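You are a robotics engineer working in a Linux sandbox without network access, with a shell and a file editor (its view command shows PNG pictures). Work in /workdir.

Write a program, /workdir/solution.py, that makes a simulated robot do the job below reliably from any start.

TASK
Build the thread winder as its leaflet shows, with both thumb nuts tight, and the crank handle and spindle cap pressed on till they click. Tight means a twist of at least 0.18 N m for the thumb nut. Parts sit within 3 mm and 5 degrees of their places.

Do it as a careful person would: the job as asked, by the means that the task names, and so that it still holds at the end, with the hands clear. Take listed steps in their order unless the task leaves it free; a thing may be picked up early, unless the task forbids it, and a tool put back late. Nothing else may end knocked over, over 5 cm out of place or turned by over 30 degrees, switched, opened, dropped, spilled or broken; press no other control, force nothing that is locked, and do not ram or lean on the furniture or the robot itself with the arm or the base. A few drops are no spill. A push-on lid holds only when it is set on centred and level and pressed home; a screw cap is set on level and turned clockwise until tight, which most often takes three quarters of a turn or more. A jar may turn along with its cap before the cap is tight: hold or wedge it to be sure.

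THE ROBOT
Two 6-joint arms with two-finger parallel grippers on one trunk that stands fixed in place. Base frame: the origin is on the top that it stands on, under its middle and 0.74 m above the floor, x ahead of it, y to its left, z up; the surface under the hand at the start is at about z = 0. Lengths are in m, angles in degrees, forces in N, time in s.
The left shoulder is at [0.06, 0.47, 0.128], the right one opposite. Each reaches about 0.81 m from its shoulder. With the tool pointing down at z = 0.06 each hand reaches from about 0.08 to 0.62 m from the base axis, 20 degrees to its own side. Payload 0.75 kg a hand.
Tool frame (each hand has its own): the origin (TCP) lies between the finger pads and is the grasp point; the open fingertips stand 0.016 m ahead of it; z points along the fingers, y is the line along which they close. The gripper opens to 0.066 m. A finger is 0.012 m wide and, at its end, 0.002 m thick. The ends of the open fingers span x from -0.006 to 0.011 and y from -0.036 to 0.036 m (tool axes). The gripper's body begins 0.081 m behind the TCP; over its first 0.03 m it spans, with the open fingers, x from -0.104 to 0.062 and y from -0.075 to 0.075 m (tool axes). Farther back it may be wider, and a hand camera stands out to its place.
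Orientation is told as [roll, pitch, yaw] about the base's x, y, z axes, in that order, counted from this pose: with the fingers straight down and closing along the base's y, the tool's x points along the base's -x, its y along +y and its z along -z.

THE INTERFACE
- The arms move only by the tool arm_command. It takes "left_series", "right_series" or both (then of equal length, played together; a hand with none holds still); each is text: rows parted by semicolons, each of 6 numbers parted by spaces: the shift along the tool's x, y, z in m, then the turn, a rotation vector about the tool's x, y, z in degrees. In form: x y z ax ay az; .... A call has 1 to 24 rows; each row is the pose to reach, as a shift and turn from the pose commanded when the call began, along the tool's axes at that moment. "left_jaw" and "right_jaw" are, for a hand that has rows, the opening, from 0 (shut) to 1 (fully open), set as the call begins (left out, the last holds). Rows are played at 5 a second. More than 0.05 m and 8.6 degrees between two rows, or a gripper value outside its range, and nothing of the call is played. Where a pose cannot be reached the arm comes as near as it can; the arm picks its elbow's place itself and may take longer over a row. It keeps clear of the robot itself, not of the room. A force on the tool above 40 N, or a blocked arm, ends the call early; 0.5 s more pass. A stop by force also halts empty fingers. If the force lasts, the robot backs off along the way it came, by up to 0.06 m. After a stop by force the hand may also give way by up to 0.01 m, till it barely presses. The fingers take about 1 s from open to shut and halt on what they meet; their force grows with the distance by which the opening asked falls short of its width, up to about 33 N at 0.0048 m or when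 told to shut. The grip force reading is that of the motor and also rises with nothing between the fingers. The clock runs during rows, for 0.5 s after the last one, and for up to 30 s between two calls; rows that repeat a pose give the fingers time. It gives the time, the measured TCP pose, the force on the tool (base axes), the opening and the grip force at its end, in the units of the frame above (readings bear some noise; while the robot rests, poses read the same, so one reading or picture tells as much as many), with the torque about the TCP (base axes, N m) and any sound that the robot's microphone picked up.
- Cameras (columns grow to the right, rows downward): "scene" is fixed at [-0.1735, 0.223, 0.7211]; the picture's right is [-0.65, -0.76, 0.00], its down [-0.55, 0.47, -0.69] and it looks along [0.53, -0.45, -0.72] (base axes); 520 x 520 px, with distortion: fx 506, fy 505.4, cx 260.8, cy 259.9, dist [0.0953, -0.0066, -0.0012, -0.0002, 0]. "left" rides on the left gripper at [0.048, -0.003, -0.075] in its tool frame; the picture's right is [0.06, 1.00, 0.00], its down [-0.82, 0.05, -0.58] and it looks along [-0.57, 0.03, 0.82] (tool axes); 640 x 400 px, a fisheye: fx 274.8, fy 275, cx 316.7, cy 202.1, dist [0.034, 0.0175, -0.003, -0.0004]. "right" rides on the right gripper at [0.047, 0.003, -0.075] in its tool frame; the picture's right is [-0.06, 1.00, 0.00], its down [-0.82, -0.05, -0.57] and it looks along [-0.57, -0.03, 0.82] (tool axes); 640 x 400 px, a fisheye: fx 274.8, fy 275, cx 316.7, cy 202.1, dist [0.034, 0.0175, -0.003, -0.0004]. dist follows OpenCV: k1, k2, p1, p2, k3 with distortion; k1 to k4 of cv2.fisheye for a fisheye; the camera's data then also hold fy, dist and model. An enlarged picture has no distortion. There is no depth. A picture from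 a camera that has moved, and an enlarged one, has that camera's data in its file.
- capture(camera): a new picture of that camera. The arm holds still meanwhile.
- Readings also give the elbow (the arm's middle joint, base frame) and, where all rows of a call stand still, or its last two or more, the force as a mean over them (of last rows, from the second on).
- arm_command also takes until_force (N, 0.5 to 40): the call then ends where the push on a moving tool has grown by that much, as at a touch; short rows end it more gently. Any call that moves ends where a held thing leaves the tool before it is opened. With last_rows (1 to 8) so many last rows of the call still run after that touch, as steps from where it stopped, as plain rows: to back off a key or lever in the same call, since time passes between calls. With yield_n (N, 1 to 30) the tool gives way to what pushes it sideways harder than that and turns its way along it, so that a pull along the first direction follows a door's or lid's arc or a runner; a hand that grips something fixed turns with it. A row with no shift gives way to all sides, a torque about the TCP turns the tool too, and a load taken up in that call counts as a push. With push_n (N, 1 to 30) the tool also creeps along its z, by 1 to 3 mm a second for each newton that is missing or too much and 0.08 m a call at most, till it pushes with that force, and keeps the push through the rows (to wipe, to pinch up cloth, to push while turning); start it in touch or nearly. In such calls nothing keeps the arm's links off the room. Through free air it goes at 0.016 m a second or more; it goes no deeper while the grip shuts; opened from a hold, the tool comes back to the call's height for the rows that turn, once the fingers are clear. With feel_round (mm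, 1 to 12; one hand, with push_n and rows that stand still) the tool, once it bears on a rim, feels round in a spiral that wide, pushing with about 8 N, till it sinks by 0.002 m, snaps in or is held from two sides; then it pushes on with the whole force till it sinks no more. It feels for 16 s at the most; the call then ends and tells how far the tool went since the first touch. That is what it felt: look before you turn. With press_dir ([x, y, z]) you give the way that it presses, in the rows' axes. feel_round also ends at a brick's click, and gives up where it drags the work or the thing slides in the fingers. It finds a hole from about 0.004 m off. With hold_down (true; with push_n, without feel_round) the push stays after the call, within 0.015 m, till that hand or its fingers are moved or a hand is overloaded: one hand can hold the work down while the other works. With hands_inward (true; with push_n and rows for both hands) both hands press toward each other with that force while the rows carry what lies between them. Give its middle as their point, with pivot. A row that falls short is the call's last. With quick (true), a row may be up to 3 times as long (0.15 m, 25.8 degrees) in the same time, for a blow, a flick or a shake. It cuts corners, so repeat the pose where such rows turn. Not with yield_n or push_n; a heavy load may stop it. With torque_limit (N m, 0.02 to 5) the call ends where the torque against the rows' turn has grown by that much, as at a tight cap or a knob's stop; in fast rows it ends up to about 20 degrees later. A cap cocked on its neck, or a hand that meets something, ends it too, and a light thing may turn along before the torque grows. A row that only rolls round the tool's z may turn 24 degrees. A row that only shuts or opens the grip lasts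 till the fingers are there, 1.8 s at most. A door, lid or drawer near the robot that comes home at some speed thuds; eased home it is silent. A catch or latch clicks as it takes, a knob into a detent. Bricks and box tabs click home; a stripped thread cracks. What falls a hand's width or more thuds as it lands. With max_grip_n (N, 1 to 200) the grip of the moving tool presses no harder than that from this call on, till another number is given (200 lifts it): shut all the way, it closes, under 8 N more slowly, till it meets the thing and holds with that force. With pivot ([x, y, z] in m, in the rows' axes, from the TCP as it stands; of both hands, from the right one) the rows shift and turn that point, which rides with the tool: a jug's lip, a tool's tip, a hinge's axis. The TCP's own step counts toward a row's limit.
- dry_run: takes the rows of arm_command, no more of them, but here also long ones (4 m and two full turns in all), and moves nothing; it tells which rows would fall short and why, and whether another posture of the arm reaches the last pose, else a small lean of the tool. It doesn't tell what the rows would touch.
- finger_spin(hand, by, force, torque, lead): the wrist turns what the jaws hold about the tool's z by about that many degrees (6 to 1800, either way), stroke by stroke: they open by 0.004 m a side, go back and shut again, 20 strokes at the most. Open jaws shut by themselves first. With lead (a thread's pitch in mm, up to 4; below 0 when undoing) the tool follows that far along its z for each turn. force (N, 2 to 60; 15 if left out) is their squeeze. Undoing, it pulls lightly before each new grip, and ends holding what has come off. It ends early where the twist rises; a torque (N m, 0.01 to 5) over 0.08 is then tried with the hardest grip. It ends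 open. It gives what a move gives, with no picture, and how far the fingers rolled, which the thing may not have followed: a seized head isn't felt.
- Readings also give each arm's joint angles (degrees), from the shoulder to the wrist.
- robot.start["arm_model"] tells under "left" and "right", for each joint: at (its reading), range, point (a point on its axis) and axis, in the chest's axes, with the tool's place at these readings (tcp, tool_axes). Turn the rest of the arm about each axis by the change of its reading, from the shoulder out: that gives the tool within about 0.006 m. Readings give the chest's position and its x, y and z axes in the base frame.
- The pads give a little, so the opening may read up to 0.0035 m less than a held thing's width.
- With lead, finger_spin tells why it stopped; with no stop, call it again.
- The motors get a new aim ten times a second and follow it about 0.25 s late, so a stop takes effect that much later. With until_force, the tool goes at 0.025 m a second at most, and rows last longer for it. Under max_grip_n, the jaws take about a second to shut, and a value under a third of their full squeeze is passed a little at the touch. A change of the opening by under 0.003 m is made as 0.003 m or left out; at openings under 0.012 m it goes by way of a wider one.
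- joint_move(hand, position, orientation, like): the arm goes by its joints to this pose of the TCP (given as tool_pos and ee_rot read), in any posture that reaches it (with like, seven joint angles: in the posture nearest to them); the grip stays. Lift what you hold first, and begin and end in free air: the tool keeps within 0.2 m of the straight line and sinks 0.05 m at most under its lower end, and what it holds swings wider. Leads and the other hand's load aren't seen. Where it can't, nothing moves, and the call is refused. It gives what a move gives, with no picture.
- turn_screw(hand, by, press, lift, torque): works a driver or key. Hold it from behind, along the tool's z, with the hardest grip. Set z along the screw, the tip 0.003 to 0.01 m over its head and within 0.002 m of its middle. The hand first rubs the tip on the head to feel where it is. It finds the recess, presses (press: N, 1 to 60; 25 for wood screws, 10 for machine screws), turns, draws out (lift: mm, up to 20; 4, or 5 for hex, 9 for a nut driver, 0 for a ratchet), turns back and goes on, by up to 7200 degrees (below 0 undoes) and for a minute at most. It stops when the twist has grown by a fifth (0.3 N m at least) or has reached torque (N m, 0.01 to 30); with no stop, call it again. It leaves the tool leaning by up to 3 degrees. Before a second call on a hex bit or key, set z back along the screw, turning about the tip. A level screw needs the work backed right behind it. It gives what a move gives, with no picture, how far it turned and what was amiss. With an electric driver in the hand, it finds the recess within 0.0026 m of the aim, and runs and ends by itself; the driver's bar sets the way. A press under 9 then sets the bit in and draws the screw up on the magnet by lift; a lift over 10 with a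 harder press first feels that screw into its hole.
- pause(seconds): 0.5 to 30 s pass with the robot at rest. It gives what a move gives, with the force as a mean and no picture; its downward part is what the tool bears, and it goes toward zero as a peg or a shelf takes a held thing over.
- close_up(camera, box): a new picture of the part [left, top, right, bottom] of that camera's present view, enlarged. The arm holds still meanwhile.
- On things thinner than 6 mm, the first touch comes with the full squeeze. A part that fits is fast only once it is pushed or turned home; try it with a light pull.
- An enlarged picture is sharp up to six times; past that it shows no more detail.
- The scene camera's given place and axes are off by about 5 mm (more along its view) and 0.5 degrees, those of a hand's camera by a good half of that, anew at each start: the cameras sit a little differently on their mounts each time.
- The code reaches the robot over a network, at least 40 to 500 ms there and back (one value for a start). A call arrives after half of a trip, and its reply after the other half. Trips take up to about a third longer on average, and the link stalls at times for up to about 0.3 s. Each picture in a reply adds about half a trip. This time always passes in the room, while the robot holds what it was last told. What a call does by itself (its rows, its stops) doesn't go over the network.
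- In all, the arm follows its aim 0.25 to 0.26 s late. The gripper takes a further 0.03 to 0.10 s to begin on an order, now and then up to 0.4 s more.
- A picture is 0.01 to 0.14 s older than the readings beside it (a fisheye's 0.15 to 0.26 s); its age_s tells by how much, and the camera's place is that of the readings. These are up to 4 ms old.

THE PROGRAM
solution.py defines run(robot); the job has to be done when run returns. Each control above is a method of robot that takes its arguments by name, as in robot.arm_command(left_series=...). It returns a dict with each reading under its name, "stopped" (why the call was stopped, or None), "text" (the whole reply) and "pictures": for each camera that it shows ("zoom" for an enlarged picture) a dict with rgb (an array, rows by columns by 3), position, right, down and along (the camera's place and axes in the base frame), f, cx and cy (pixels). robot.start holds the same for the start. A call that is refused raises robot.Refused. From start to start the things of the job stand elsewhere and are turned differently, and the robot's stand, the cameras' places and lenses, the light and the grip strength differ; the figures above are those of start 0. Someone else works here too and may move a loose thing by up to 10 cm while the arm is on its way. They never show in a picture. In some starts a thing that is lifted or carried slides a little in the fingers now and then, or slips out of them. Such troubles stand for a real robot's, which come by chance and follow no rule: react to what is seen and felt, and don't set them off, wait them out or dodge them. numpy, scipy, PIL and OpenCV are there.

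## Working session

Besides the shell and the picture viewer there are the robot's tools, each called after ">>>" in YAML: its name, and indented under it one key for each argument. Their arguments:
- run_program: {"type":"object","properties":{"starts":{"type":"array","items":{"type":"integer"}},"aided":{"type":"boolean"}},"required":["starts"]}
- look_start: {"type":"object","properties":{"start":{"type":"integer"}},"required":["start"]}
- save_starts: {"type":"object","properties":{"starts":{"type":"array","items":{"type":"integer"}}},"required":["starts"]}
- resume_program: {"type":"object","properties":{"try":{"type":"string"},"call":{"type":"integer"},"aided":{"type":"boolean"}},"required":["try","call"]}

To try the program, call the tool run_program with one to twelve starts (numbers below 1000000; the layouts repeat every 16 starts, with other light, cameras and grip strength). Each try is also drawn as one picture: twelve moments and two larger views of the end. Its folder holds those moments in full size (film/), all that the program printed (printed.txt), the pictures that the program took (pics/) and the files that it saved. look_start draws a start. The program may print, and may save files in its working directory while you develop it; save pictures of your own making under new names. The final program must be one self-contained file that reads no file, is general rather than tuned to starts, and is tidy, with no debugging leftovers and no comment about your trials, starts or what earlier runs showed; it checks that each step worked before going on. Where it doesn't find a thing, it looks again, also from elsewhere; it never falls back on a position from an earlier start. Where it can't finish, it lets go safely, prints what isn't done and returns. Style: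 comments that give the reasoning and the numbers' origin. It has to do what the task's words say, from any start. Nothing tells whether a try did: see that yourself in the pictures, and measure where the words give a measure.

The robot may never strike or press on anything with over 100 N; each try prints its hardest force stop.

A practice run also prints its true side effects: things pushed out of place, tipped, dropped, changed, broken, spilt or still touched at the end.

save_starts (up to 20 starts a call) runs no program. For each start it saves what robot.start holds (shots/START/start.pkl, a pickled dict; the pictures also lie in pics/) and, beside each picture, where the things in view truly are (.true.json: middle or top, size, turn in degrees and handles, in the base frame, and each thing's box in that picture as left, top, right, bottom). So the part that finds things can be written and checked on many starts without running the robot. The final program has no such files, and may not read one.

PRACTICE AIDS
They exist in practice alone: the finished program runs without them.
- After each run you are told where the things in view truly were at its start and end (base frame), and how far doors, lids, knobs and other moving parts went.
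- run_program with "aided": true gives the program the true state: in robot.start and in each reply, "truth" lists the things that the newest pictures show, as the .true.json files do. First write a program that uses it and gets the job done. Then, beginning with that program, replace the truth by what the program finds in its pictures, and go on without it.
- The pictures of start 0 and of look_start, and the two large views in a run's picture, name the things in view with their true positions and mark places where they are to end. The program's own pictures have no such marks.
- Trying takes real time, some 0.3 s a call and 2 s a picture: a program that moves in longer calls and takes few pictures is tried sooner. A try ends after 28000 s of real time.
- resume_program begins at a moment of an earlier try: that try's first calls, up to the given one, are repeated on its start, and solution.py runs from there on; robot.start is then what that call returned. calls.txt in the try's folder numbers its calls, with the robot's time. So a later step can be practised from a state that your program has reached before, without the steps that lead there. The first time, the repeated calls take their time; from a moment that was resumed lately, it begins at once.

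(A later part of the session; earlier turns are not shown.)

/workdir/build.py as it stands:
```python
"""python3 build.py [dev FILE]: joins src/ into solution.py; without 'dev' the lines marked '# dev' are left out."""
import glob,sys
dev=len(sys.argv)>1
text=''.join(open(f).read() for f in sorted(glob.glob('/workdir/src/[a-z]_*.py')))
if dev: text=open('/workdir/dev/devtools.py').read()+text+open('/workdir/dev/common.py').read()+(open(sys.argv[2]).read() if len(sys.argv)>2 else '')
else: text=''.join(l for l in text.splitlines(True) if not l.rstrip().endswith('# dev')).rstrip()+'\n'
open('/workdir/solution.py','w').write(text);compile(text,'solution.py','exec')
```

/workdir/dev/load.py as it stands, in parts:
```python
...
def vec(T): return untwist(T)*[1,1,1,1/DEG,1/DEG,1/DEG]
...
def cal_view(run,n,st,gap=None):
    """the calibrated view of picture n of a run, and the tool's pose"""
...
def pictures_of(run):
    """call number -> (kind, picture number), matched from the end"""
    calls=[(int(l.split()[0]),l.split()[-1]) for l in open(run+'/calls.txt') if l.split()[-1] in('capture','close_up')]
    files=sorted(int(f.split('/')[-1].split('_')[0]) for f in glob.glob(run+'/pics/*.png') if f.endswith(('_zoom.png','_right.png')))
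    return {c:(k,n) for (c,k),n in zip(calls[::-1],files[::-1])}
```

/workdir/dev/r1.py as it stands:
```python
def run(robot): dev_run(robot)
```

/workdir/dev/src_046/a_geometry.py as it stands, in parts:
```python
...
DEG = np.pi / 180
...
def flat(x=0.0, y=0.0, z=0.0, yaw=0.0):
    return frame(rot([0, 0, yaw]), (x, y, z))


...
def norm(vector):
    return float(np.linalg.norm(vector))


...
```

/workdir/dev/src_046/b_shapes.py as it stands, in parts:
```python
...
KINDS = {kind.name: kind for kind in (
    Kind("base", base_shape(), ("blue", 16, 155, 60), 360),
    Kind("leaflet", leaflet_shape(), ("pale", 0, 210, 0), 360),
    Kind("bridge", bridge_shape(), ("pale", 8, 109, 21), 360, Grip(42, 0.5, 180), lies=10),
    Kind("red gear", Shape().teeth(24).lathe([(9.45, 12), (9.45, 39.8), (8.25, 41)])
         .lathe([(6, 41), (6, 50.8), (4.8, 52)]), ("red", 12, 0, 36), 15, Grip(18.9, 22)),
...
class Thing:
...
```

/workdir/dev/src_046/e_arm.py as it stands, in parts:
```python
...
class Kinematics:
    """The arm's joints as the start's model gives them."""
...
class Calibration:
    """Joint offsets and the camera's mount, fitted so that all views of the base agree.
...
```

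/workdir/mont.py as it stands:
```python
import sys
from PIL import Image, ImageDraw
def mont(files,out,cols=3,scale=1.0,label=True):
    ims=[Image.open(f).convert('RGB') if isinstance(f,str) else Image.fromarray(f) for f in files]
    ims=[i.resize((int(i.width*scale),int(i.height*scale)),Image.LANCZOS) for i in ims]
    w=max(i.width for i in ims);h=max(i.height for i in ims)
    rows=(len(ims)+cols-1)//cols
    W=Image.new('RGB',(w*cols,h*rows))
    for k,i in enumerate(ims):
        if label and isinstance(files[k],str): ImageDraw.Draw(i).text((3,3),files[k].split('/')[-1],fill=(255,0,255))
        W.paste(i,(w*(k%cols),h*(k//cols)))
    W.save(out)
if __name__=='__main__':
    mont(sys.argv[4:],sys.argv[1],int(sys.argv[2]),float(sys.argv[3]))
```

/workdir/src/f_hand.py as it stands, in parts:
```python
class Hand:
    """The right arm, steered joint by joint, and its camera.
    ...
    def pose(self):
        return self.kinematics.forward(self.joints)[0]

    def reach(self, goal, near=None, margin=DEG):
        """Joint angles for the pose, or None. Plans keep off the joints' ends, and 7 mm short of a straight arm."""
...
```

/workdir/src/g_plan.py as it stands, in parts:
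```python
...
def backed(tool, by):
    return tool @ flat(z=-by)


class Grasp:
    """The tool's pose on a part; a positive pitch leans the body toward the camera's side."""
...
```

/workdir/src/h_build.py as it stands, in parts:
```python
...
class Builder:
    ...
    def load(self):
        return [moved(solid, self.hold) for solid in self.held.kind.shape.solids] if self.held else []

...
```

```bash
cd /workdir; cat > /tmp/t3.py <<'E'
exec(open('/workdir/dev/load.py').read())
run='runs/046_start102';st=pickle.load(open(run+'/state3.pkl','rb'))
print('offsets',st['cal']['offsets']/DEG,'sag',st['hand']['sag']/DEG)
P=pictures_of(run);print(P[153])
v,tool=cal_view(run,P[153][1],st)
h=Hand.__new__(Hand);h.kinematics=Kinematics(st['start'],'right');h.calibration=Calibration(h.kinematics,np.eye(4));h.calibration.__dict__.update(st['cal']);h.sag=h.SAG
print(vec(tool),h.kinematics.limits/DEG)
q=h.reach(tool,margin=0);print(None if q is None else (q/DEG,(q-h.calibration.offsets)/DEG))
t=Thing(KINDS['sleeve'],[T for n,T,f in st['things'] if n=='sleeve'][1]);print(t.pose)
g=Grasp(t.kind,t.kind.grips[0],60*DEG,0);q=h.reach(backed(t.pose@g.tool,g.hover),margin=0);print(q/DEG,(q-h.calibration.offsets)/DEG)
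for d in range(0,14,2):
    q=h.reach(flat(0.5*d,0.87*d,1.4)@backed(t.pose@g.tool,g.hover),margin=0);print(d,None if q is None else q/DEG)
E
python3 /tmp/t3.py; grep -n "offsets" runs/046_start102/log.txt; ls runs/046_start102
```

```text
offsets [ 0.    0.28 -0.14 -1.65  1.39 -2.01] sag [-0.08  0.76  0.68  0.04 -0.1  -0.01]
('close_up', 184)
[ 345.59   44.46   64.36   89.76 -155.59    0.38] [[-175. -104.    2. -175. -105. -175.]
 [ 175.   70.  178.  175.  126.  175.]]
(array([ 60.98,  63.53,  15.79,  -0.01, 101.17,   0.97]), array([60.98, 63.24, 15.92,  1.64, 99.78,  2.97]))
[[  1.     0.     0.   344.95]
 [  0.     1.    -0.    41.34]
 [ -0.     0.     1.     0.52]
 [  0.     0.     0.     1.  ]]
[ 60.85  64.36  13.69   0.05 101.98   0.82] [ 60.85  64.08  13.83   1.69 100.58   2.83]
0 None
2 None
4 None
6 None
8 None
10 None
12 None
9:  offsets [ 0.    0.28 -0.14 -1.65  1.39 -2.01] mount [-0.19  0.81  0.44 -0.22  0.12  0.09]
calls.txt
film
film.png
fits
log.txt
pics
printed.txt
solution.py
state0.pkl
state1.pkl
state2.pkl
state3.pkl
```

```bash
cd /workdir; python3 build.py dev dev/r1.py && grep -c "has_slid" solution.py
```

```text
2
```

>>> run_program:
  starts: [102,99,112,113,114,115,116,117,118,119,120,121]
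  aided: true

```text
start 102: the program ran to its end; ended at 1884 s after 964 calls; force stops 0; side effects: none; picture: runs/047_start102/film.png
truly, at the start (base frame, m): winder base middle [0.231, -0.204, 0.033], turned -85.0 degrees; large red gear middle [0.151, 0.032, 0.026], turned -123.0 degrees; white gear middle [0.28, 0.025, 0.006], turned -119.0 degrees; green spindle gear middle [0.435, 0.04, 0.05], turned -94.0 degrees; bridge plate middle [0.374, -0.184, 0.014], turned -102.0 degrees; spacer sleeve middle [0.346, 0.045, 0.009], turned -96.0 degrees; spacer sleeve middle [0.431, -0.035, 0.009], turned -112.0 degrees; empty yellow core middle [0.317, -0.399, 0.031], turned -97.0 degrees; thread guide middle [0.338, -0.446, 0.036], turned -77.0 degrees; tension disc middle [0.463, -0.259, 0.005], turned -92.0 degrees; tension disc middle [0.374, -0.392, 0.005], turned -104.0 degrees; teal thread spool middle [0.438, -0.442, 0.046], turned -123.0 degrees; thumb nut middle [0.462, -0.142, 0.007], turned 88.0 degrees; thumb nut middle [0.448, -0.212, 0.007], turned 96.0 degrees; crank handle middle [0.191, -0.436, 0.019], turned -101.0 degrees; spindle cap middle [0.263, -0.438, 0.008], turned 64.0 degrees
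truly, at the end (base frame, m): winder base middle [0.231, -0.204, 0.033], turned -85.0 degrees; large red gear middle [0.224, -0.121, 0.044], turned -62.0 degrees; white gear middle [0.229, -0.181, 0.024], turned 84.0 degrees; green spindle gear middle [0.233, -0.223, 0.068], turned -99.0 degrees; bridge plate middle [0.228, -0.165, 0.037], turned -85.0 degrees; spacer sleeve middle [0.22, -0.067, 0.024], turned 148.0 degrees; spacer sleeve middle [0.236, -0.261, 0.024], turned -79.0 degrees; empty yellow core middle [0.233, -0.223, 0.076], turned -2.0 degrees; thread guide middle [0.196, -0.296, 0.052], turned 96.0 degrees; tension disc middle [0.205, -0.338, 0.03], turned 106.0 degrees; tension disc middle [0.206, -0.338, 0.021], turned 141.0 degrees; teal thread spool middle [0.271, -0.325, 0.062], turned -89.0 degrees; thumb nut middle [0.235, -0.261, 0.047], turned -1.0 degrees; thumb nut middle [0.22, -0.067, 0.047], turned 58.0 degrees; crank handle middle [0.223, -0.103, 0.078], turned -87.0 degrees; spindle cap middle [0.233, -0.223, 0.116], turned 84.0 degrees
all in place

start 99: the program ran to its end; ended at 1934 s after 1227 calls; force stops 0; side effects: none; picture: runs/047_start99/film.png
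truly, at the start (base frame, m): winder base middle [0.243, -0.222, 0.033], turned -79.0 degrees; large red gear middle [0.212, 0.0, 0.026], turned -92.0 degrees; white gear middle [0.326, 0.007, 0.006], turned -70.0 degrees; green spindle gear middle [0.463, 0.077, 0.05], turned -59.0 degrees; bridge plate middle [0.399, -0.163, 0.014], turned -88.0 degrees; spacer sleeve middle [0.443, 0.008, 0.009], turned -127.0 degrees; spacer sleeve middle [0.478, -0.071, 0.009], turned -88.0 degrees; empty yellow core middle [0.194, -0.469, 0.031], turned -69.0 degrees; thread guide middle [0.409, -0.462, 0.036], turned -76.0 degrees; tension disc middle [0.467, -0.251, 0.005], turned -77.0 degrees; tension disc middle [0.469, -0.402, 0.005], turned -98.0 degrees; teal thread spool middle [0.379, -0.342, 0.046], turned -54.0 degrees; thumb nut middle [0.464, -0.15, 0.007], turned 81.0 degrees; thumb nut middle [0.472, -0.197, 0.007], turned 87.0 degrees; crank handle middle [0.339, -0.505, 0.019], turned -125.0 degrees; spindle cap middle [0.315, -0.43, 0.008], turned 52.0 degrees
truly, at the end (base frame, m): winder base middle [0.243, -0.222, 0.033], turned -79.0 degrees; large red gear middle [0.228, -0.14, 0.044], turned -102.0 degrees; white gear middle [0.239, -0.2, 0.024], turned 157.0 degrees; green spindle gear middle [0.247, -0.241, 0.068], turned -65.0 degrees; bridge plate middle [0.236, -0.182, 0.037], turned -79.0 degrees; spacer sleeve middle [0.218, -0.087, 0.024], turned 138.0 degrees; spacer sleeve middle [0.254, -0.278, 0.024], turned -3.0 degrees; empty yellow core middle [0.247, -0.241, 0.076], turned -15.0 degrees; thread guide middle [0.219, -0.318, 0.052], turned -79.0 degrees; tension disc middle [0.233, -0.358, 0.021], turned -97.0 degrees; tension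 disc middle [0.233, -0.358, 0.03], turned 17.0 degrees; teal thread spool middle [0.296, -0.338, 0.062], turned -43.0 degrees; thumb nut middle [0.218, -0.087, 0.047], turned -84.0 degrees; thumb nut middle [0.254, -0.278, 0.047], turned 4.0 degrees; crank handle middle [0.224, -0.122, 0.078], turned -79.0 degrees; spindle cap middle [0.247, -0.241, 0.116], turned 138.0 degrees
bridge: the bridge slipped out of the fingers
all in place

start 112: the program ran to its end; ended at 1874 s after 990 calls; force stops 0; side effects: none; picture: runs/047_start112/film.png
truly, at the start (base frame, m): winder base middle [0.246, -0.223, 0.033], turned -101.0 degrees; large red gear middle [0.157, 0.03, 0.026], turned -95.0 degrees; white gear middle [0.327, 0.009, 0.006], turned -65.0 degrees; green spindle gear middle [0.442, 0.055, 0.05], turned -77.0 degrees; bridge plate middle [0.389, -0.218, 0.014], turned -87.0 degrees; spacer sleeve middle [0.363, -0.074, 0.009], turned -73.0 degrees; spacer sleeve middle [0.388, 0.004, 0.009], turned -67.0 degrees; empty yellow core middle [0.266, -0.422, 0.031], turned -99.0 degrees; thread guide middle [0.365, -0.382, 0.036], turned -119.0 degrees; tension disc middle [0.454, -0.262, 0.005], turned -91.0 degrees; tension disc middle [0.375, -0.466, 0.005], turned -123.0 degrees; teal thread spool middle [0.453, -0.486, 0.046], turned -101.0 degrees; thumb nut middle [0.411, -0.051, 0.007], turned 81.0 degrees; thumb nut middle [0.452, -0.197, 0.007], turned 90.0 degrees; crank handle middle [0.218, -0.508, 0.019], turned -63.0 degrees; spindle cap middle [0.197, -0.446, 0.008], turned 109.0 degrees
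truly, at the end (base frame, m): winder base middle [0.246, -0.223, 0.033], turned -101.0 degrees; large red gear middle [0.263, -0.141, 0.044], turned -48.0 degrees; white gear middle [0.251, -0.2, 0.024], turned 135.0 degrees; green spindle gear middle [0.242, -0.242, 0.068], turned -85.0 degrees; bridge plate middle [0.255, -0.183, 0.037], turned -101.0 degrees; spacer sleeve middle [0.274, -0.088, 0.024], turned -56.0 degrees; spacer sleeve middle [0.235, -0.279, 0.024], turned -51.0 degrees; empty yellow core middle [0.242, -0.242, 0.076], turned -67.0 degrees; thread guide middle [0.188, -0.302, 0.052], turned 79.0 degrees; tension disc middle [0.185, -0.345, 0.03], turned 91.0 degrees; tension disc middle [0.185, -0.345, 0.021], turned -120.0 degrees; teal thread spool middle [0.252, -0.35, 0.062], turned -24.0 degrees; thumb nut middle [0.273, -0.088, 0.047], turned 38.0 degrees; thumb nut middle [0.235, -0.279, 0.047], turned -23.0 degrees; crank handle middle [0.267, -0.123, 0.078], turned -102.0 degrees; spindle cap middle [0.242, -0.242, 0.116], turned 128.0 degrees
crank: the fingers missed the crank
all in place

start 113: the program ran to its end; ended at 1591 s after 970 calls; force stops 0; side effects: none; picture: runs/047_start113/film.png
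truly, at the start (base frame, m): winder base middle [0.232, -0.229, 0.033], turned -86.0 degrees; large red gear middle [0.237, 0.024, 0.026], turned -104.0 degrees; white gear middle [0.374, 0.034, 0.006], turned -97.0 degrees; green spindle gear middle [0.447, 0.041, 0.05], turned -57.0 degrees; bridge plate middle [0.355, -0.207, 0.014], turned -91.0 degrees; spacer sleeve middle [0.372, -0.061, 0.009], turned -96.0 degrees; spacer sleeve middle [0.453, -0.026, 0.009], turned -95.0 degrees; empty yellow core middle [0.388, -0.411, 0.031], turned -66.0 degrees; thread guide middle [0.329, -0.429, 0.036], turned -60.0 degrees; tension disc middle [0.393, -0.353, 0.005], turned -89.0 degrees; tension disc middle [0.439, -0.303, 0.005], turned -105.0 degrees; teal thread spool middle [0.34, -0.535, 0.046], turned -123.0 degrees; thumb nut middle [0.414, -0.104, 0.007], turned 96.0 degrees; thumb nut middle [0.456, -0.207, 0.007], turned 106.0 degrees; crank handle middle [0.115, -0.337, 0.019], turned -62.0 degrees; spindle cap middle [0.262, -0.494, 0.008], turned 117.0 degrees
truly, at the end (base frame, m): winder base middle [0.232, -0.229, 0.033], turned -86.0 degrees; large red gear middle [0.225, -0.147, 0.044], turned -123.0 degrees; white gear middle [0.23, -0.207, 0.024], turned 128.0 degrees; green spindle gear middle [0.233, -0.249, 0.068], turned -72.0 degrees; bridge plate middle [0.229, -0.189, 0.037], turned -86.0 degrees; spacer sleeve middle [0.222, -0.092, 0.024], turned -60.0 degrees; spacer sleeve middle [0.236, -0.287, 0.024], turned -79.0 degrees; empty yellow core middle [0.233, -0.249, 0.076], turned -15.0 degrees; thread guide middle [0.197, -0.322, 0.052], turned 95.0 degrees; tension disc middle [0.206, -0.364, 0.021], turned -127.0 degrees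; tension disc middle [0.206, -0.364, 0.03], turned 171.0 degrees; teal thread spool middle [0.271, -0.351, 0.062], turned -72.0 degrees; thumb nut middle [0.221, -0.093, 0.047], turned 57.0 degrees; thumb nut middle [0.236, -0.287, 0.047], turned 84.0 degrees; crank handle middle [0.224, -0.129, 0.078], turned -85.0 degrees; spindle cap middle [0.233, -0.249, 0.116], turned 168.0 degrees
all in place

start 114: the program ran to its end; ended at 1714 s after 945 calls; force stops 0; side effects: none; picture: runs/047_start114/film.png
truly, at the start (base frame, m): winder base middle [0.25, -0.224, 0.033], turned -82.0 degrees; large red gear middle [0.239, 0.011, 0.026], turned -89.0 degrees; white gear middle [0.361, 0.005, 0.006], turned -87.0 degrees; green spindle gear middle [0.431, 0.037, 0.05], turned -97.0 degrees; bridge plate middle [0.381, -0.154, 0.014], turned -91.0 degrees; spacer sleeve middle [0.442, -0.032, 0.009], turned -100.0 degrees; spacer sleeve middle [0.473, -0.086, 0.009], turned -97.0 degrees; empty yellow core middle [0.317, -0.421, 0.031], turned -110.0 degrees; thread guide middle [0.341, -0.495, 0.036], turned -82.0 degrees; tension disc middle [0.395, -0.373, 0.005], turned -95.0 degrees; tension disc middle [0.433, -0.313, 0.005], turned -97.0 degrees; teal thread spool middle [0.464, -0.412, 0.046], turned -82.0 degrees; thumb nut middle [0.468, -0.125, 0.007], turned 88.0 degrees; thumb nut middle [0.457, -0.194, 0.007], turned 104.0 degrees; crank handle middle [0.197, -0.502, 0.019], turned -86.0 degrees; spindle cap middle [0.263, -0.465, 0.008], turned 91.0 degrees
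truly, at the end (base frame, m): winder base middle [0.25, -0.224, 0.033], turned -81.0 degrees; large red gear middle [0.237, -0.142, 0.044], turned -104.0 degrees; white gear middle [0.247, -0.202, 0.024], turned 110.0 degrees; green spindle gear middle [0.253, -0.244, 0.068], turned -95.0 degrees; bridge plate middle [0.244, -0.184, 0.037], turned -81.0 degrees; spacer sleeve middle [0.229, -0.088, 0.024], turned 163.0 degrees; spacer sleeve middle [0.259, -0.282, 0.024], turned -89.0 degrees; empty yellow core middle [0.253, -0.244, 0.076], turned -71.0 degrees; thread guide middle [0.222, -0.319, 0.052], turned 98.0 degrees; tension disc middle [0.235, -0.36, 0.021], turned 138.0 degrees; tension disc middle [0.235, -0.36, 0.03], turned 121.0 degrees; teal thread spool middle [0.299, -0.342, 0.062], turned -14.0 degrees; thumb nut middle [0.259, -0.281, 0.047], turned 4.0 degrees; thumb nut middle [0.229, -0.089, 0.047], turned 56.0 degrees; crank handle middle [0.235, -0.124, 0.078], turned -83.0 degrees; spindle cap middle [0.253, -0.244, 0.116], turned 129.0 degrees
all in place

start 115: the program ran to its end; ended at 1642 s after 916 calls; force stops 0; side effects: none; picture: runs/047_start115/film.png
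truly, at the start (base frame, m): winder base middle [0.243, -0.222, 0.033], turned -79.0 degrees; large red gear middle [0.212, -0.001, 0.026], turned -92.0 degrees; white gear middle [0.326, 0.007, 0.006], turned -70.0 degrees; green spindle gear middle [0.463, 0.077, 0.05], turned -59.0 degrees; bridge plate middle [0.399, -0.163, 0.014], turned -88.0 degrees; spacer sleeve middle [0.443, 0.008, 0.009], turned -127.0 degrees; spacer sleeve middle [0.478, -0.071, 0.009], turned -88.0 degrees; empty yellow core middle [0.194, -0.469, 0.031], turned -70.0 degrees; thread guide middle [0.409, -0.462, 0.036], turned -76.0 degrees; tension disc middle [0.467, -0.251, 0.005], turned -77.0 degrees; tension disc middle [0.469, -0.402, 0.005], turned -98.0 degrees; teal thread spool middle [0.379, -0.342, 0.046], turned -54.0 degrees; thumb nut middle [0.464, -0.15, 0.007], turned 81.0 degrees; thumb nut middle [0.472, -0.197, 0.007], turned 87.0 degrees; crank handle middle [0.339, -0.505, 0.019], turned -125.0 degrees; spindle cap middle [0.314, -0.43, 0.008], turned 52.0 degrees
truly, at the end (base frame, m): winder base middle [0.243, -0.222, 0.033], turned -79.0 degrees; large red gear middle [0.228, -0.14, 0.044], turned -102.0 degrees; white gear middle [0.239, -0.199, 0.024], turned 157.0 degrees; green spindle gear middle [0.247, -0.241, 0.068], turned -65.0 degrees; bridge plate middle [0.236, -0.182, 0.037], turned -79.0 degrees; spacer sleeve middle [0.218, -0.087, 0.024], turned 138.0 degrees; spacer sleeve middle [0.254, -0.279, 0.024], turned -4.0 degrees; empty yellow core middle [0.247, -0.241, 0.076], turned -14.0 degrees; thread guide middle [0.219, -0.318, 0.052], turned -80.0 degrees; tension disc middle [0.233, -0.358, 0.021], turned -97.0 degrees;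 tension disc middle [0.233, -0.358, 0.03], turned 77.0 degrees; teal thread spool middle [0.296, -0.338, 0.062], turned -44.0 degrees; thumb nut middle [0.218, -0.087, 0.047], turned 36.0 degrees; thumb nut middle [0.254, -0.278, 0.047], turned 4.0 degrees; crank handle middle [0.225, -0.122, 0.078], turned -80.0 degrees; spindle cap middle [0.247, -0.241, 0.116], turned 122.0 degrees
all in place

start 116: the program ran to its end; ended at 1226 s after 546 calls; force stops 0; side effects: none; picture: runs/047_start116/film.png
truly, at the start (base frame, m): winder base middle [0.259, -0.235, 0.033], turned -95.0 degrees; large red gear middle [0.213, -0.01, 0.026], turned -105.0 degrees; white gear middle [0.388, 0.006, 0.006], turned -82.0 degrees; green spindle gear middle [0.469, 0.069, 0.05], turned -88.0 degrees; bridge plate middle [0.389, -0.2, 0.014], turned -86.0 degrees; spacer sleeve middle [0.453, -0.009, 0.009], turned -83.0 degrees; spacer sleeve middle [0.33, -0.028, 0.009], turned -56.0 degrees; empty yellow core middle [0.294, -0.457, 0.031], turned -91.0 degrees; thread guide middle [0.421, -0.404, 0.036], turned -55.0 degrees; tension disc middle [0.374, -0.357, 0.005], turned -105.0 degrees; tension disc middle [0.45, -0.34, 0.005], turned -96.0 degrees; teal thread spool middle [0.401, -0.487, 0.046], turned -80.0 degrees; thumb nut middle [0.453, -0.119, 0.007], turned 92.0 degrees; thumb nut middle [0.462, -0.188, 0.007], turned 88.0 degrees; crank handle middle [0.229, -0.479, 0.019], turned -70.0 degrees; spindle cap middle [0.365, -0.413, 0.008], turned 80.0 degrees
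truly, at the end (base frame, m): winder base middle [0.261, -0.257, 0.033], turned -96.0 degrees; large red gear middle [0.27, -0.175, 0.044], turned -119.0 degrees; white gear middle [0.263, -0.235, 0.024], turned 118.0 degrees; green spindle gear middle [0.259, -0.277, 0.068], turned -82.0 degrees; bridge plate middle [0.265, -0.219, 0.037], turned -96.0 degrees; spacer sleeve middle [0.254, -0.315, 0.025], turned -73.0 degrees; spacer sleeve middle [0.275, -0.122, 0.025], turned -30.0 degrees; empty yellow core middle [0.294, -0.457, 0.031], turned -91.0 degrees; thread guide middle [0.421, -0.404, 0.036], turned -55.0 degrees; tension disc middle [0.374, -0.357, 0.005], turned -105.0 degrees; tension disc middle [0.45, -0.34, 0.005], turned -96.0 degrees; teal thread spool middle [0.401, -0.487, 0.046], turned -80.0 degrees; thumb nut middle [0.275, -0.121, 0.053], turned -45.0 degrees; thumb nut middle [0.462, -0.188, 0.007], turned 88.0 degrees; crank handle middle [0.229, -0.479, 0.019], turned -70.0 degrees; spindle cap middle [0.365, -0.413, 0.008], turned 80.0 degrees
thumb nut: the fingers lost a thumb nut
thumb nut: the fingers lost a thumb nut
thumb nut: the fingers lost a thumb nut
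thumb nut: the fingers lost a thumb nut
thumb nut: the fingers lost a thumb nut
failed  File "solution.py", line 1699, in mount
    raise Trouble(f"the {name} could not be mounted")
<run_path>.Trouble: the thumb nut could not be mounted

thumb nut [ 0.4 -0.6  5.4] yaw 0; thumb nut [-194.7   -0.6    5.4] yaw 0; core [175.3  53.4 -43.8] yaw 0; crank [323.6  -0.8 -58.8] yaw 26; cap [ 124.1  119.4 -107.3] yaw 0; tension disc [-45.2 158.5 -16. ] yaw 0; tension disc [-45.2 158.5 -25. ] yaw 0; thread guide [ 38.8 216.2 -16. ] yaw 41; spool [ 88.9 132.4 -16. ] yaw 0

start 117: the program ran to its end; ended at 1953 s after 999 calls; force stops 0; side effects: none; picture: runs/047_start117/film.png
truly, at the start (base frame, m): winder base middle [0.238, -0.233, 0.033], turned -95.0 degrees; large red gear middle [0.231, 0.021, 0.026], turned -97.0 degrees; white gear middle [0.389, -0.024, 0.006], turned -114.0 degrees; green spindle gear middle [0.373, 0.077, 0.05], turned -86.0 degrees; bridge plate middle [0.371, -0.196, 0.014], turned -92.0 degrees; spacer sleeve middle [0.461, -0.011, 0.009], turned -93.0 degrees; spacer sleeve middle [0.323, 0.022, 0.009], turned -103.0 degrees; empty yellow core middle [0.255, -0.452, 0.031], turned -92.0 degrees; thread guide middle [0.353, -0.374, 0.036], turned -102.0 degrees; tension disc middle [0.44, -0.289, 0.005], turned -81.0 degrees; tension disc middle [0.383, -0.458, 0.005], turned -112.0 degrees; teal thread spool middle [0.41, -0.403, 0.046], turned -94.0 degrees; thumb nut middle [0.459, -0.131, 0.007], turned 92.0 degrees; thumb nut middle [0.448, -0.219, 0.007], turned 93.0 degrees; crank handle middle [0.186, -0.486, 0.019], turned -117.0 degrees; spindle cap middle [0.299, -0.507, 0.008], turned 79.0 degrees
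truly, at the end (base frame, m): winder base middle [0.238, -0.233, 0.033], turned -95.0 degrees; large red gear middle [0.245, -0.15, 0.044], turned -103.0 degrees; white gear middle [0.24, -0.21, 0.024], turned 96.0 degrees; green spindle gear middle [0.236, -0.252, 0.068], turned -80.0 degrees; bridge plate middle [0.241, -0.192, 0.037], turned -95.0 degrees; spacer sleeve middle [0.233, -0.29, 0.024], turned -86.0 degrees; spacer sleeve middle [0.25, -0.097, 0.024], turned -77.0 degrees; empty yellow core middle [0.236, -0.252, 0.076], turned -36.0 degrees; thread guide middle [0.188, -0.318, 0.052], turned -96.0 degrees; tension disc middle [0.191, -0.361, 0.03], turned 125.0 degrees; tension disc middle [0.191, -0.361, 0.021], turned 154.0 degrees; teal thread spool middle [0.257, -0.359, 0.062], turned -83.0 degrees; thumb nut middle [0.233, -0.29, 0.047], turned -8.0 degrees; thumb nut middle [0.25, -0.096, 0.047], turned 34.0 degrees; crank handle middle [0.247, -0.131, 0.078], turned -96.0 degrees; spindle cap middle [0.236, -0.252, 0.116], turned 150.0 degrees
sleeve: the sleeve is not where it should be
all in place

start 118: the program ran to its end; ended at 1830 s after 1096 calls; force stops 0; side effects: none; picture: runs/047_start118/film.png
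truly, at the start (base frame, m): winder base middle [0.231, -0.203, 0.033], turned -85.0 degrees; large red gear middle [0.151, 0.032, 0.026], turned -123.0 degrees; white gear middle [0.28, 0.025, 0.006], turned -119.0 degrees; green spindle gear middle [0.435, 0.04, 0.05], turned -94.0 degrees; bridge plate middle [0.374, -0.184, 0.014], turned -102.0 degrees; spacer sleeve middle [0.346, 0.045, 0.009], turned -96.0 degrees; spacer sleeve middle [0.431, -0.034, 0.009], turned -112.0 degrees; empty yellow core middle [0.317, -0.399, 0.031], turned -97.0 degrees; thread guide middle [0.338, -0.446, 0.036], turned -77.0 degrees; tension disc middle [0.463, -0.259, 0.005], turned -92.0 degrees; tension disc middle [0.374, -0.392, 0.005], turned -104.0 degrees; teal thread spool middle [0.438, -0.442, 0.046], turned -123.0 degrees; thumb nut middle [0.462, -0.142, 0.007], turned 88.0 degrees; thumb nut middle [0.448, -0.211, 0.007], turned 96.0 degrees; crank handle middle [0.191, -0.436, 0.019], turned -101.0 degrees; spindle cap middle [0.264, -0.438, 0.008], turned 64.0 degrees
truly, at the end (base frame, m): winder base middle [0.231, -0.203, 0.033], turned -85.0 degrees; large red gear middle [0.224, -0.121, 0.044], turned -63.0 degrees; white gear middle [0.23, -0.181, 0.024], turned 83.0 degrees; green spindle gear middle [0.233, -0.223, 0.068], turned -100.0 degrees; bridge plate middle [0.228, -0.163, 0.037], turned -85.0 degrees; spacer sleeve middle [0.22, -0.067, 0.024], turned 148.0 degrees; spacer sleeve middle [0.236, -0.261, 0.024], turned -91.0 degrees; empty yellow core middle [0.233, -0.223, 0.076], turned -18.0 degrees; thread guide middle [0.197, -0.296, 0.052], turned 96.0 degrees; tension disc middle [0.207, -0.338, 0.03], turned 92.0 degrees;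 tension disc middle [0.207, -0.338, 0.021], turned -70.0 degrees; teal thread spool middle [0.271, -0.325, 0.062], turned -88.0 degrees; thumb nut middle [0.236, -0.261, 0.047], turned -18.0 degrees; thumb nut middle [0.22, -0.067, 0.047], turned 55.0 degrees; crank handle middle [0.223, -0.102, 0.078], turned -85.0 degrees; spindle cap middle [0.233, -0.223, 0.116], turned 128.0 degrees
green gear: the green gear is not where it should be
sleeve: the sleeve is not where it should be
bridge: the bridge slipped out of the fingers
thread guide: the thread guide slipped out of the fingers
all in place

start 119: the program ran to its end; ended at 1618 s after 979 calls; force stops 0; side effects: none; picture: runs/047_start119/film.png
truly, at the start (base frame, m): winder base middle [0.221, -0.215, 0.033], turned -75.0 degrees; large red gear middle [0.196, 0.023, 0.026], turned -99.0 degrees; white gear middle [0.336, 0.014, 0.006], turned -100.0 degrees; green spindle gear middle [0.446, 0.085, 0.05], turned -78.0 degrees; bridge plate middle [0.385, -0.201, 0.014], turned -99.0 degrees; spacer sleeve middle [0.433, -0.039, 0.009], turned -102.0 degrees; spacer sleeve middle [0.396, -0.051, 0.009], turned -99.0 degrees; empty yellow core middle [0.414, -0.407, 0.031], turned -93.0 degrees; thread guide middle [0.339, -0.451, 0.036], turned -107.0 degrees; tension disc middle [0.395, -0.347, 0.005], turned -113.0 degrees; tension disc middle [0.463, -0.389, 0.005], turned -82.0 degrees; teal thread spool middle [0.43, -0.474, 0.046], turned -95.0 degrees; thumb nut middle [0.456, -0.149, 0.007], turned 75.0 degrees; thumb nut middle [0.46, -0.207, 0.007], turned 76.0 degrees; crank handle middle [0.226, -0.44, 0.019], turned -76.0 degrees; spindle cap middle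 [0.296, -0.492, 0.008], turned 86.0 degrees
truly, at the end (base frame, m): winder base middle [0.221, -0.215, 0.033], turned -75.0 degrees; large red gear middle [0.2, -0.135, 0.044], turned -113.0 degrees; white gear middle [0.216, -0.193, 0.024], turned 116.0 degrees; green spindle gear middle [0.226, -0.234, 0.068], turned -61.0 degrees; bridge plate middle [0.211, -0.176, 0.037], turned -75.0 degrees; spacer sleeve middle [0.236, -0.271, 0.024], turned -74.0 degrees; spacer sleeve middle [0.187, -0.082, 0.024], turned -40.0 degrees; empty yellow core middle [0.226, -0.234, 0.076], turned -109.0 degrees; thread guide middle [0.203, -0.313, 0.052], turned -76.0 degrees; tension disc middle [0.22, -0.352, 0.021], turned -144.0 degrees; tension disc middle [0.22, -0.352, 0.03], turned 8.0 degrees; teal thread spool middle [0.281, -0.327, 0.062], turned -66.0 degrees; thumb nut middle [0.186, -0.082, 0.047], turned -55.0 degrees; thumb nut middle [0.235, -0.271, 0.047], turned -20.0 degrees; crank handle middle [0.196, -0.117, 0.078], turned -76.0 degrees; spindle cap middle [0.226, -0.234, 0.116], turned 72.0 degrees
crank: the crank slipped out of the fingers
thread guide: the thread guide slipped out of the fingers
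all in place

start 120: the program ran to its end; ended at 1811 s after 1080 calls; force stops 0; side effects: none; picture: runs/047_start120/film.png
truly, at the start (base frame, m): winder base middle [0.238, -0.214, 0.033], turned -70.0 degrees; large red gear middle [0.139, 0.012, 0.026], turned -92.0 degrees; white gear middle [0.302, 0.047, 0.006], turned -60.0 degrees; green spindle gear middle [0.49, 0.042, 0.05], turned -93.0 degrees; bridge plate middle [0.394, -0.193, 0.014], turned -92.0 degrees; spacer sleeve middle [0.395, 0.042, 0.009], turned -117.0 degrees; spacer sleeve middle [0.376, -0.026, 0.009], turned -126.0 degrees; empty yellow core middle [0.37, -0.469, 0.031], turned -71.0 degrees; thread guide middle [0.345, -0.418, 0.036], turned -119.0 degrees; tension disc middle [0.39, -0.357, 0.005], turned -76.0 degrees; tension disc middle [0.457, -0.347, 0.005], turned -89.0 degrees; teal thread spool middle [0.429, -0.468, 0.046], turned -61.0 degrees; thumb nut middle [0.46, -0.132, 0.007], turned 84.0 degrees; thumb nut middle [0.456, -0.232, 0.007], turned 79.0 degrees; crank handle middle [0.211, -0.46, 0.019], turned -52.0 degrees; spindle cap middle [0.388, -0.402, 0.008], turned 85.0 degrees
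truly, at the end (base frame, m): winder base middle [0.238, -0.214, 0.033], turned -70.0 degrees; large red gear middle [0.209, -0.136, 0.044], turned -2.0 degrees; white gear middle [0.23, -0.192, 0.024], turned 167.0 degrees; green spindle gear middle [0.245, -0.232, 0.068], turned -56.0 degrees; bridge plate middle [0.224, -0.177, 0.037], turned -70.0 degrees; spacer sleeve middle [0.258, -0.267, 0.024], turned -66.0 degrees; spacer sleeve middle [0.191, -0.085, 0.024], turned -75.0 degrees; empty yellow core middle [0.245, -0.232, 0.076], turned -13.0 degrees; thread guide middle [0.23, -0.313, 0.052], turned -69.0 degrees; tension disc middle [0.25, -0.35, 0.021], turned 180.0 degrees; tension disc middle [0.25, -0.35, 0.03], turned 114.0 degrees; teal thread spool middle [0.31, -0.319, 0.062], turned -25.0 degrees; thumb nut middle [0.258, -0.268, 0.047], turned -17.0 degrees; thumb nut middle [0.19, -0.085, 0.047], turned -33.0 degrees; crank handle middle [0.203, -0.119, 0.078], turned -70.0 degrees; spindle cap middle [0.245, -0.232, 0.116], turned 106.0 degrees
bridge: the bridge slipped out of the fingers
tension disc: the tension disc is not where it should be
all in place

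start 121: the program ran to its end; ended at 1490 s after 894 calls; force stops 0; side effects: none; picture: runs/047_start121/film.png
truly, at the start (base frame, m): winder base middle [0.25, -0.213, 0.033], turned -91.0 degrees; large red gear middle [0.217, 0.026, 0.026], turned -108.0 degrees; white gear middle [0.322, 0.019, 0.006], turned -67.0 degrees; green spindle gear middle [0.396, 0.057, 0.05], turned -92.0 degrees; bridge plate middle [0.37, -0.182, 0.014], turned -83.0 degrees; spacer sleeve middle [0.462, -0.019, 0.009], turned -73.0 degrees; spacer sleeve middle [0.459, -0.085, 0.009], turned -85.0 degrees; empty yellow core middle [0.332, -0.475, 0.031], turned -56.0 degrees; thread guide middle [0.352, -0.334, 0.036], turned -81.0 degrees; tension disc middle [0.437, -0.279, 0.005], turned -95.0 degrees; tension disc middle [0.39, -0.448, 0.005], turned -79.0 degrees; teal thread spool middle [0.397, -0.392, 0.046], turned -83.0 degrees; thumb nut middle [0.439, -0.137, 0.007], turned 110.0 degrees; thumb nut middle [0.452, -0.201, 0.007], turned 71.0 degrees; crank handle middle [0.234, -0.471, 0.019], turned -79.0 degrees; spindle cap middle [0.281, -0.5, 0.008], turned 96.0 degrees
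truly, at the end (base frame, m): winder base middle [0.25, -0.213, 0.033], turned -91.0 degrees; large red gear middle [0.251, -0.131, 0.044], turned -113.0 degrees; white gear middle [0.251, -0.191, 0.024], turned 146.0 degrees; green spindle gear middle [0.25, -0.233, 0.068], turned -104.0 degrees; bridge plate middle [0.251, -0.174, 0.037], turned -91.0 degrees; spacer sleeve middle [0.25, -0.271, 0.024], turned -60.0 degrees; spacer sleeve middle [0.252, -0.076, 0.024], turned -176.0 degrees; empty yellow core middle [0.251, -0.233, 0.076], turned 3.0 degrees; thread guide middle [0.208, -0.303, 0.052], turned 89.0 degrees; tension disc middle [0.213, -0.345, 0.03], turned 174.0 degrees; tension disc middle [0.213, -0.345, 0.021], turned 161.0 degrees; teal thread spool middle [0.28, -0.338, 0.062], turned -69.0 degrees; thumb nut middle [0.252, -0.076, 0.047], turned 52.0 degrees; thumb nut middle [0.25, -0.271, 0.047], turned 54.0 degrees; crank handle middle [0.252, -0.112, 0.078], turned -91.0 degrees; spindle cap middle [0.25, -0.233, 0.116], turned 170.0 degrees
all in place
```

```bash
cd /workdir; grep -nE "TROUBLE|TRUE MOVE|SLIDE|=== step" runs/047_start116/log.txt | sed 's/  */ /g' | cut -c1-170; n=$(grep -n "TROUBLE thumb" runs/047_start116/log.txt | head -1 | cut -d: -f1); sed -n "$((n-42)),$((n+2))p" runs/047_start116/log.txt | sed 's/  */ /g' | cut -c1-200
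```

```text
62:=== step 0 red gear call 46 t 73.4 cpu 26
110:=== step 1 green gear call 81 t 151.6 cpu 29
159:=== step 2 white gear call 116 t 210.8 cpu 34
215:=== step 3 sleeve call 157 t 282.4 cpu 39
275:=== step 4 sleeve call 200 t 352.3 cpu 45
346:=== step 5 bridge call 247 t 429.6 cpu 51
450:=== step 6 thumb nut call 313 t 529.5 cpu 55
536: TRUE MOVE base [ 259. -235. 33.] -> [ 257. -237. 33.] call 375
537: TRUE MOVE white gear [ 261. -213. 27.] -> [ 259. -215. 24.] call 375
538: TRUE MOVE sleeve [271. -98. 25.] -> [ 267. -101. 25.] call 375
540: TROUBLE thumb nut the fingers lost a thumb nut call 375
637: TROUBLE thumb nut the fingers lost a thumb nut call 421
638: TRUE MOVE base [ 257. -237. 33.] -> [ 258. -239. 33.] call 422
639: TRUE MOVE green gear [ 257. -255. 68.] -> [ 256. -259. 68.] call 422
640: TRUE MOVE bridge [ 263. -195. 37.] -> [ 261. -199. 37.] call 422
641: TRUE MOVE sleeve [ 255. -292. 26.] -> [ 254. -296. 25.] call 422
685: TRUE MOVE red gear [ 266. -153. 45.] -> [ 264. -157. 44.] call 451
692: TROUBLE thumb nut the fingers lost a thumb nut call 455
693: TRUE MOVE base [ 258. -239. 33.] -> [ 258. -242. 33.] call 456
694: TRUE MOVE white gear [ 259. -215. 24.] -> [ 260. -219. 24.] call 456
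695: TRUE MOVE bridge [ 261. -199. 37.] -> [ 261. -203. 37.] call 456
696: TRUE MOVE sleeve [ 267. -101. 25.] -> [ 268. -105. 25.] call 456
789: TRUE MOVE sleeve [ 254. -296. 25.] -> [ 254. -300. 25.] call 499
791: TROUBLE thumb nut the fingers lost a thumb nut call 499
792: TRUE MOVE base [ 258. -242. 33.] -> [ 258. -244. 33.] call 500
793: TRUE MOVE red gear [ 264. -157. 44.] -> [ 265. -162. 44.] call 500
794: TRUE MOVE green gear [ 256. -259. 68.] -> [ 257. -264. 68.] call 500
884: TRUE MOVE white gear [ 260. -219. 24.] -> [ 260. -223. 24.] call 539
885: TRUE MOVE sleeve [ 268. -105. 25.] -> [ 269. -109. 24.] call 539
891: TRUE MOVE base [ 258. -244. 33.] -> [ 259. -246. 33.] call 543
892: TRUE MOVE bridge [ 261. -203. 37.] -> [ 262. -207. 37.] call 543
893: TRUE MOVE sleeve [ 254. -300. 25.] -> [ 254. -304. 25.] call 543
895: TROUBLE thumb nut the fingers lost a thumb nut call 543
905: TRUE MOVE base [ 259. -246. 33.] -> [ 261. -257. 33.] call 544
906: TRUE MOVE red gear [ 265. -162. 44.] -> [ 270. -175. 44.] call 544
907: TRUE MOVE white gear [ 260. -223. 24.] -> [ 263. -235. 24.] call 544
908: TRUE MOVE green gear [ 257. -264. 68.] -> [ 259. -277. 68.] call 544
909: TRUE MOVE bridge [ 262. -207. 37.] -> [ 265. -219. 37.] call 544
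910: TRUE MOVE sleeve [ 254. -304. 25.] -> [ 254. -315. 25.] call 544
911: TRUE MOVE sleeve [ 269. -109. 24.] -> [ 275. -122. 25.] call 544
912: TRUE MOVE thumb nut [ 269. -109. 52.] -> [ 275. -121. 53.] call 544
 fit thumb nut 1 share 0.81 n 124 moved [ 0.03 -0.03 -0.05 -0.19 -0.45 -0.05] sd [0.25 0.16 0.32 0.77 0.63 1.15]
 snap 50 thumb nut
 down [ 0.23 0.06 6.55 -0.23 -0.33 -0.01]
 play 1 t 600.9 F [-0.8, -2.6, 1.0] gap 36.0 off [-0.02 -0.34 -0.12 0.24 0.12 -0.25] 
 play 6 t 603.1 F [0.1, 0.2, -1.1] gap 36.0 off [ 0.03 0. 0.35 -0.06 -0.14 -0.2 ] 
 fit base 1 share 0.99 n 86 moved [-0.08 0.14 0.44 -0.08 -0.11 0.07] sd [0.29 0.56 0.7 0.29 0.27 0.24]
 snap 51 base
 fit thumb nut 1 share 0.86 n 140 moved [ 0.05 -0.02 0.14 -0.1 -0.07 0.01] sd [0.25 0.17 0.53 0.78 0.72 1.4 ]
 snap 52 thumb nut
 placed thumb nut [ 0.49 0.07 7.18 -0.21 0.01 -0.08]
 stroke runs [(-166, 169)]
 route rise 0 spare 3.6 ends [38.08 17.91]
 play 15 t 610.2 F [0.8, 3.2, 1.9] gap 33.0 off [-0.18 -0.29 -0.17 0.04 -0.06 0.02] 
 play 5 t 612.3 F [-1.3, -1.7, -0.8] gap 33.0 off [-0.25 -0.18 0.02 0.07 0.04 -0.06] 
 play 3 t 613.8 F [-1.1, -3.2, -0.3] gap 33.0 off [-0.05 -0.18 -0. -0.02 0.11 -0.02] 
 settle [1.69 0.64] sag [ 0.01 0.91 0.69 -0.09 -0.08 0.11]
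 play 22 t 619.6 F [2.3, 1.1, 5.7] gap 25.2 off [-0.2 -0.09 -0.21 -0.29 0.4 -0.91] 
 twist 114 0.17 gap 25.2 [-1.89 -1.51 -1.66 0.24 -0.15 -0.63]
 play 22 t 625.2 F [3.3, 5.4, 1.2] gap 34.2 off [-0.33 0.01 -0.32 0.1 -0.17 0.24] 
 play 3 t 626.7 F [0.5, 0.0, 0.4] gap 34.2 off [-0.02 -0.05 -0.18 0.13 0.19 -0.06] 
 settle [0.64] sag [ 0.01 0.91 0.63 -0.05 -0.02 0.11]
 play 22 t 632.2 F [2.1, 2.7, 4.6] gap 25.2 off [-0.21 0.01 -0.34 -0.37 0.4 -0.49] 
 twist 228 0.13 gap 25.2 [-2.53 -1.18 -1.57 0.25 -0.23 -0.23]
 play 22 t 637.8 F [1.9, 2.1, -1.0] gap 33.9 off [-0.26 0.08 -0.37 0.02 0.07 0.24] 
 play 3 t 639.4 F [-0.6, 0.2, -0.4] gap 34.2 off [-0.22 0.02 -0.08 -0.03 -0.02 0.02] 
 play 3 t 641.1 F [-0.5, -1.3, -0.1] gap 33.9 off [-0.18 0.04 -0.08 -0.11 0.23 -0.02] 
 play 3 t 642.6 F [-0.1, 1.7, -0.3] gap 34.2 off [-0.11 -0.01 -0. 0.01 -0.21 -0.29] 
 settle [1.8 1.81 1.12] sag [-0.15 0.92 0.59 -0.05 -0.09 0.11]
 play 22 t 648.5 F [3.5, 0.0, 1.3] gap 24.0 off [-0.14 0.12 -0.25 -0.2 0.41 -1.48] 
 twist 342 0.67 gap 24.0 [-1.24 -1.11 -0.29 0.33 0.02 -1.23]
 play 22 t 654.3 F [1.1, 1.8, 0.3] gap 33.9 off [-0.01 0.14 -0.33 -0.12 0.16 0.26] 
 play 22 t 660.0 F [5.6, 5.6, 3.2] gap 24.3 off [-0.15 0.08 -0.19 -0.47 0.18 -1.87] 
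 twist 456 0.61 gap 24.3 [-2.36 -1.25 -0.27 0.31 -0.3 -1.71]
 play 22 t 665.6 F [-0.9, 6.9, 2.7] gap 35.1 off [ 0.93 0.05 -0.2 0.61 0.48 0.69] 
 play 3 t 667.2 F [-5.5, -2.6, 2.5] gap 35.1 off [ 0.89 -0.08 0.01 0.73 0.18 0.11] 
 play 3 t 668.7 F [-8.1, -6.2, 0.8] gap 35.1 off [ 0.95 -0.06 -0.02 0.64 0.26 0.11] 
 play 3 t 670.2 F [-3.8, 2.9, 2.4] gap 35.1 off [ 0.93 -0.05 -0.04 0.73 0.21 -0.15] 
 settle [9.3 9.39 9.52] sag [0.68 0.88 0.59 0.58 0.1 0.13]
 TRUE MOVE base [ 259. -235. 33.] -> [ 257. -237. 33.] call 375
 TRUE MOVE white gear [ 261. -213. 27.] -> [ 259. -215. 24.] call 375
 TRUE MOVE sleeve [271. -98. 25.] -> [ 267. -101. 25.] call 375
 play 22 t 676.3 F [-2.6, -5.2, -2.2] gap 0.0 off [-1.49 0.25 -0.76 -1.31 -0.95 -0.2 ] stopped in row 22 (right hand): the held thing left the tool; the commanded pose is now the measured one stopped 
 TROUBLE thumb nut the fingers lost a thumb nut call 375
 play 1 t 677.7 F [-0.6, -1.9, -0.2] gap 9.9 off [ 0.01 -0.05 0.05 -0.05 0.21 0.02] 
 play 6 t 679.9 F [-1.0, -0.6, -2.0] gap 9.9 off [-0.14 0.29 0.15 0.14 0.05 -0.21] 
```

```bash
cd /workdir; n=$(grep -n "TROUBLE crank" runs/047_start112/log.txt | head -1 | cut -d: -f1); sed -n "$((n-16)),$((n+2))p" runs/047_start112/log.txt | sed 's/  */ /g' | cut -c1-200; grep -h "slid?" runs/047_*/log.txt | sed 's/  */ /g' | python3 -c "
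import sys,re,numpy as np
R={}
for l in sys.stdin:
    m=re.match(r' slid\? (.*?) \[(.*)\]',l);v=np.fromstring(m[2],sep=' ');R.setdefault(m[1],[]).append((np.linalg.norm(v[:3]),np.hypot(*v[3:5])))
for k,v in R.items():
    v=np.array(v);print(k,len(v),'shift',np.percentile(v[:,0],[50,90,100]).round(1),'tilt',np.percentile(v[:,1],[50,90,100]).round(1),'hits',((v[:,0]>1.8)|(v[:,1]>6)).sum())"
```

```text
 placed core [-1.09 -1.01 0.75 0.11 -0.18 0.09]
=== step 9 crank call 732 t 1407.8 cpu 59
 choose crank score 6.5 grip,pitch,turn,end,src,dst [ 1. 0. 75. 0. 13.9 13.57] at [ 228. -531.38 0.28]
 route rise 75 spare 5.5 ends [10.33 23.49]
 play 17 t 1415.6 F [0.4, 0.2, -0.3] gap 36.5 off [ 0.36 -0.66 -0.29 -0.11 0.34 0.4 ] 
 fit crank 1 share 0.92 n 194 moved [-0.88 -0.38 0.96 0.07 0.18 0.59] sd [0.19 0.14 0.45 0.31 0.29 0.24]
 snap 61 crank
 TRUE MOVE crank [ 218. -508. 19.] -> [ 283. -489. 19.] call 738
 play 3 t 1419.2 F [1.4, -1.5, -2.2] gap 36.5 off [ 0.23 -0.51 0.06 -0.17 0.1 0.18] 
 play 6 t 1421.3 F [2.4, -0.9, -1.8] gap 36.5 off [ 0.17 -0.37 -0.13 0.08 0.26 0.06] 
 play 3 t 1422.7 F [-1.3, -0.3, -2.3] gap 36.5 off [-0.19 -0.17 -0.07 -0.19 0.05 -0.03] 
 play 3 t 1424.2 F [-0.3, -1.2, -2.6] gap 36.5 off [ 0.01 -0.2 0.26 0.15 -0.07 0.04] 
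 play 3 t 1425.7 F [1.7, -0.6, -2.2] gap 36.5 off [-0.05 -0.04 -0.07 0.14 0.11 -0.21] 
 settle [1.04 1.24 1.27 0.33] sag [0.02 0.41 0.48 0. 0.26 0.05]
 play 1 t 1427.4 F [3.2, -1.2, -2.0] gap 0.0 off [ 0.05 -0.14 -0.08 -0.07 -0.03 -0.1 ] 
 gripped 0.0 21.3
 TROUBLE crank the fingers missed the crank call 743
 play 1 t 1428.7 F [-1.5, 0.0, -2.1] gap 10.1 off [ 0.05 -0.14 -0.08 -0.07 -0.03 -0.1 ] 
 play 6 t 1430.9 F [-3.1, 1.4, 0.3] gap 10.1 off [ 0.17 -0.67 0.48 -0.11 -0.3 0.14] 
red gear 2 shift [0.1 0.1 0.1] tilt [0. 0. 0.] hits 0
sleeve 31 shift [0.2 0.4 1.1] tilt [1.3 5.1 9.4] hits 2
green gear 5 shift [1.2 1.3 1.3] tilt [2.  4.2 4.6] hits 0
tension disc 2 shift [1.3 2.1 2.3] tilt [4.3 6.5 7. ] hits 1
thumb nut 5 shift [0.  0.4 0.5] tilt [0.2 3.1 4. ] hits 0
bridge 22 shift [0.4 1.4 2.5] tilt [1.9 2.7 2.8] hits 1
spool 3 shift [0.1 0.1 0.1] tilt [1.2 1.2 1.2] hits 0
white gear 2 shift [0.1 0.1 0.1] tilt [0.2 0.2 0.2] hits 0
cap 1 shift [0.1 0.1 0.1] tilt [0.9 0.9 0.9] hits 0
core 1 shift [3.3 3.3 3.3] tilt [1.3 1.3 1.3] hits 1
thread guide 1 shift [1.8 1.8 1.8] tilt [0.5 0.5 0.5] hits 1
```

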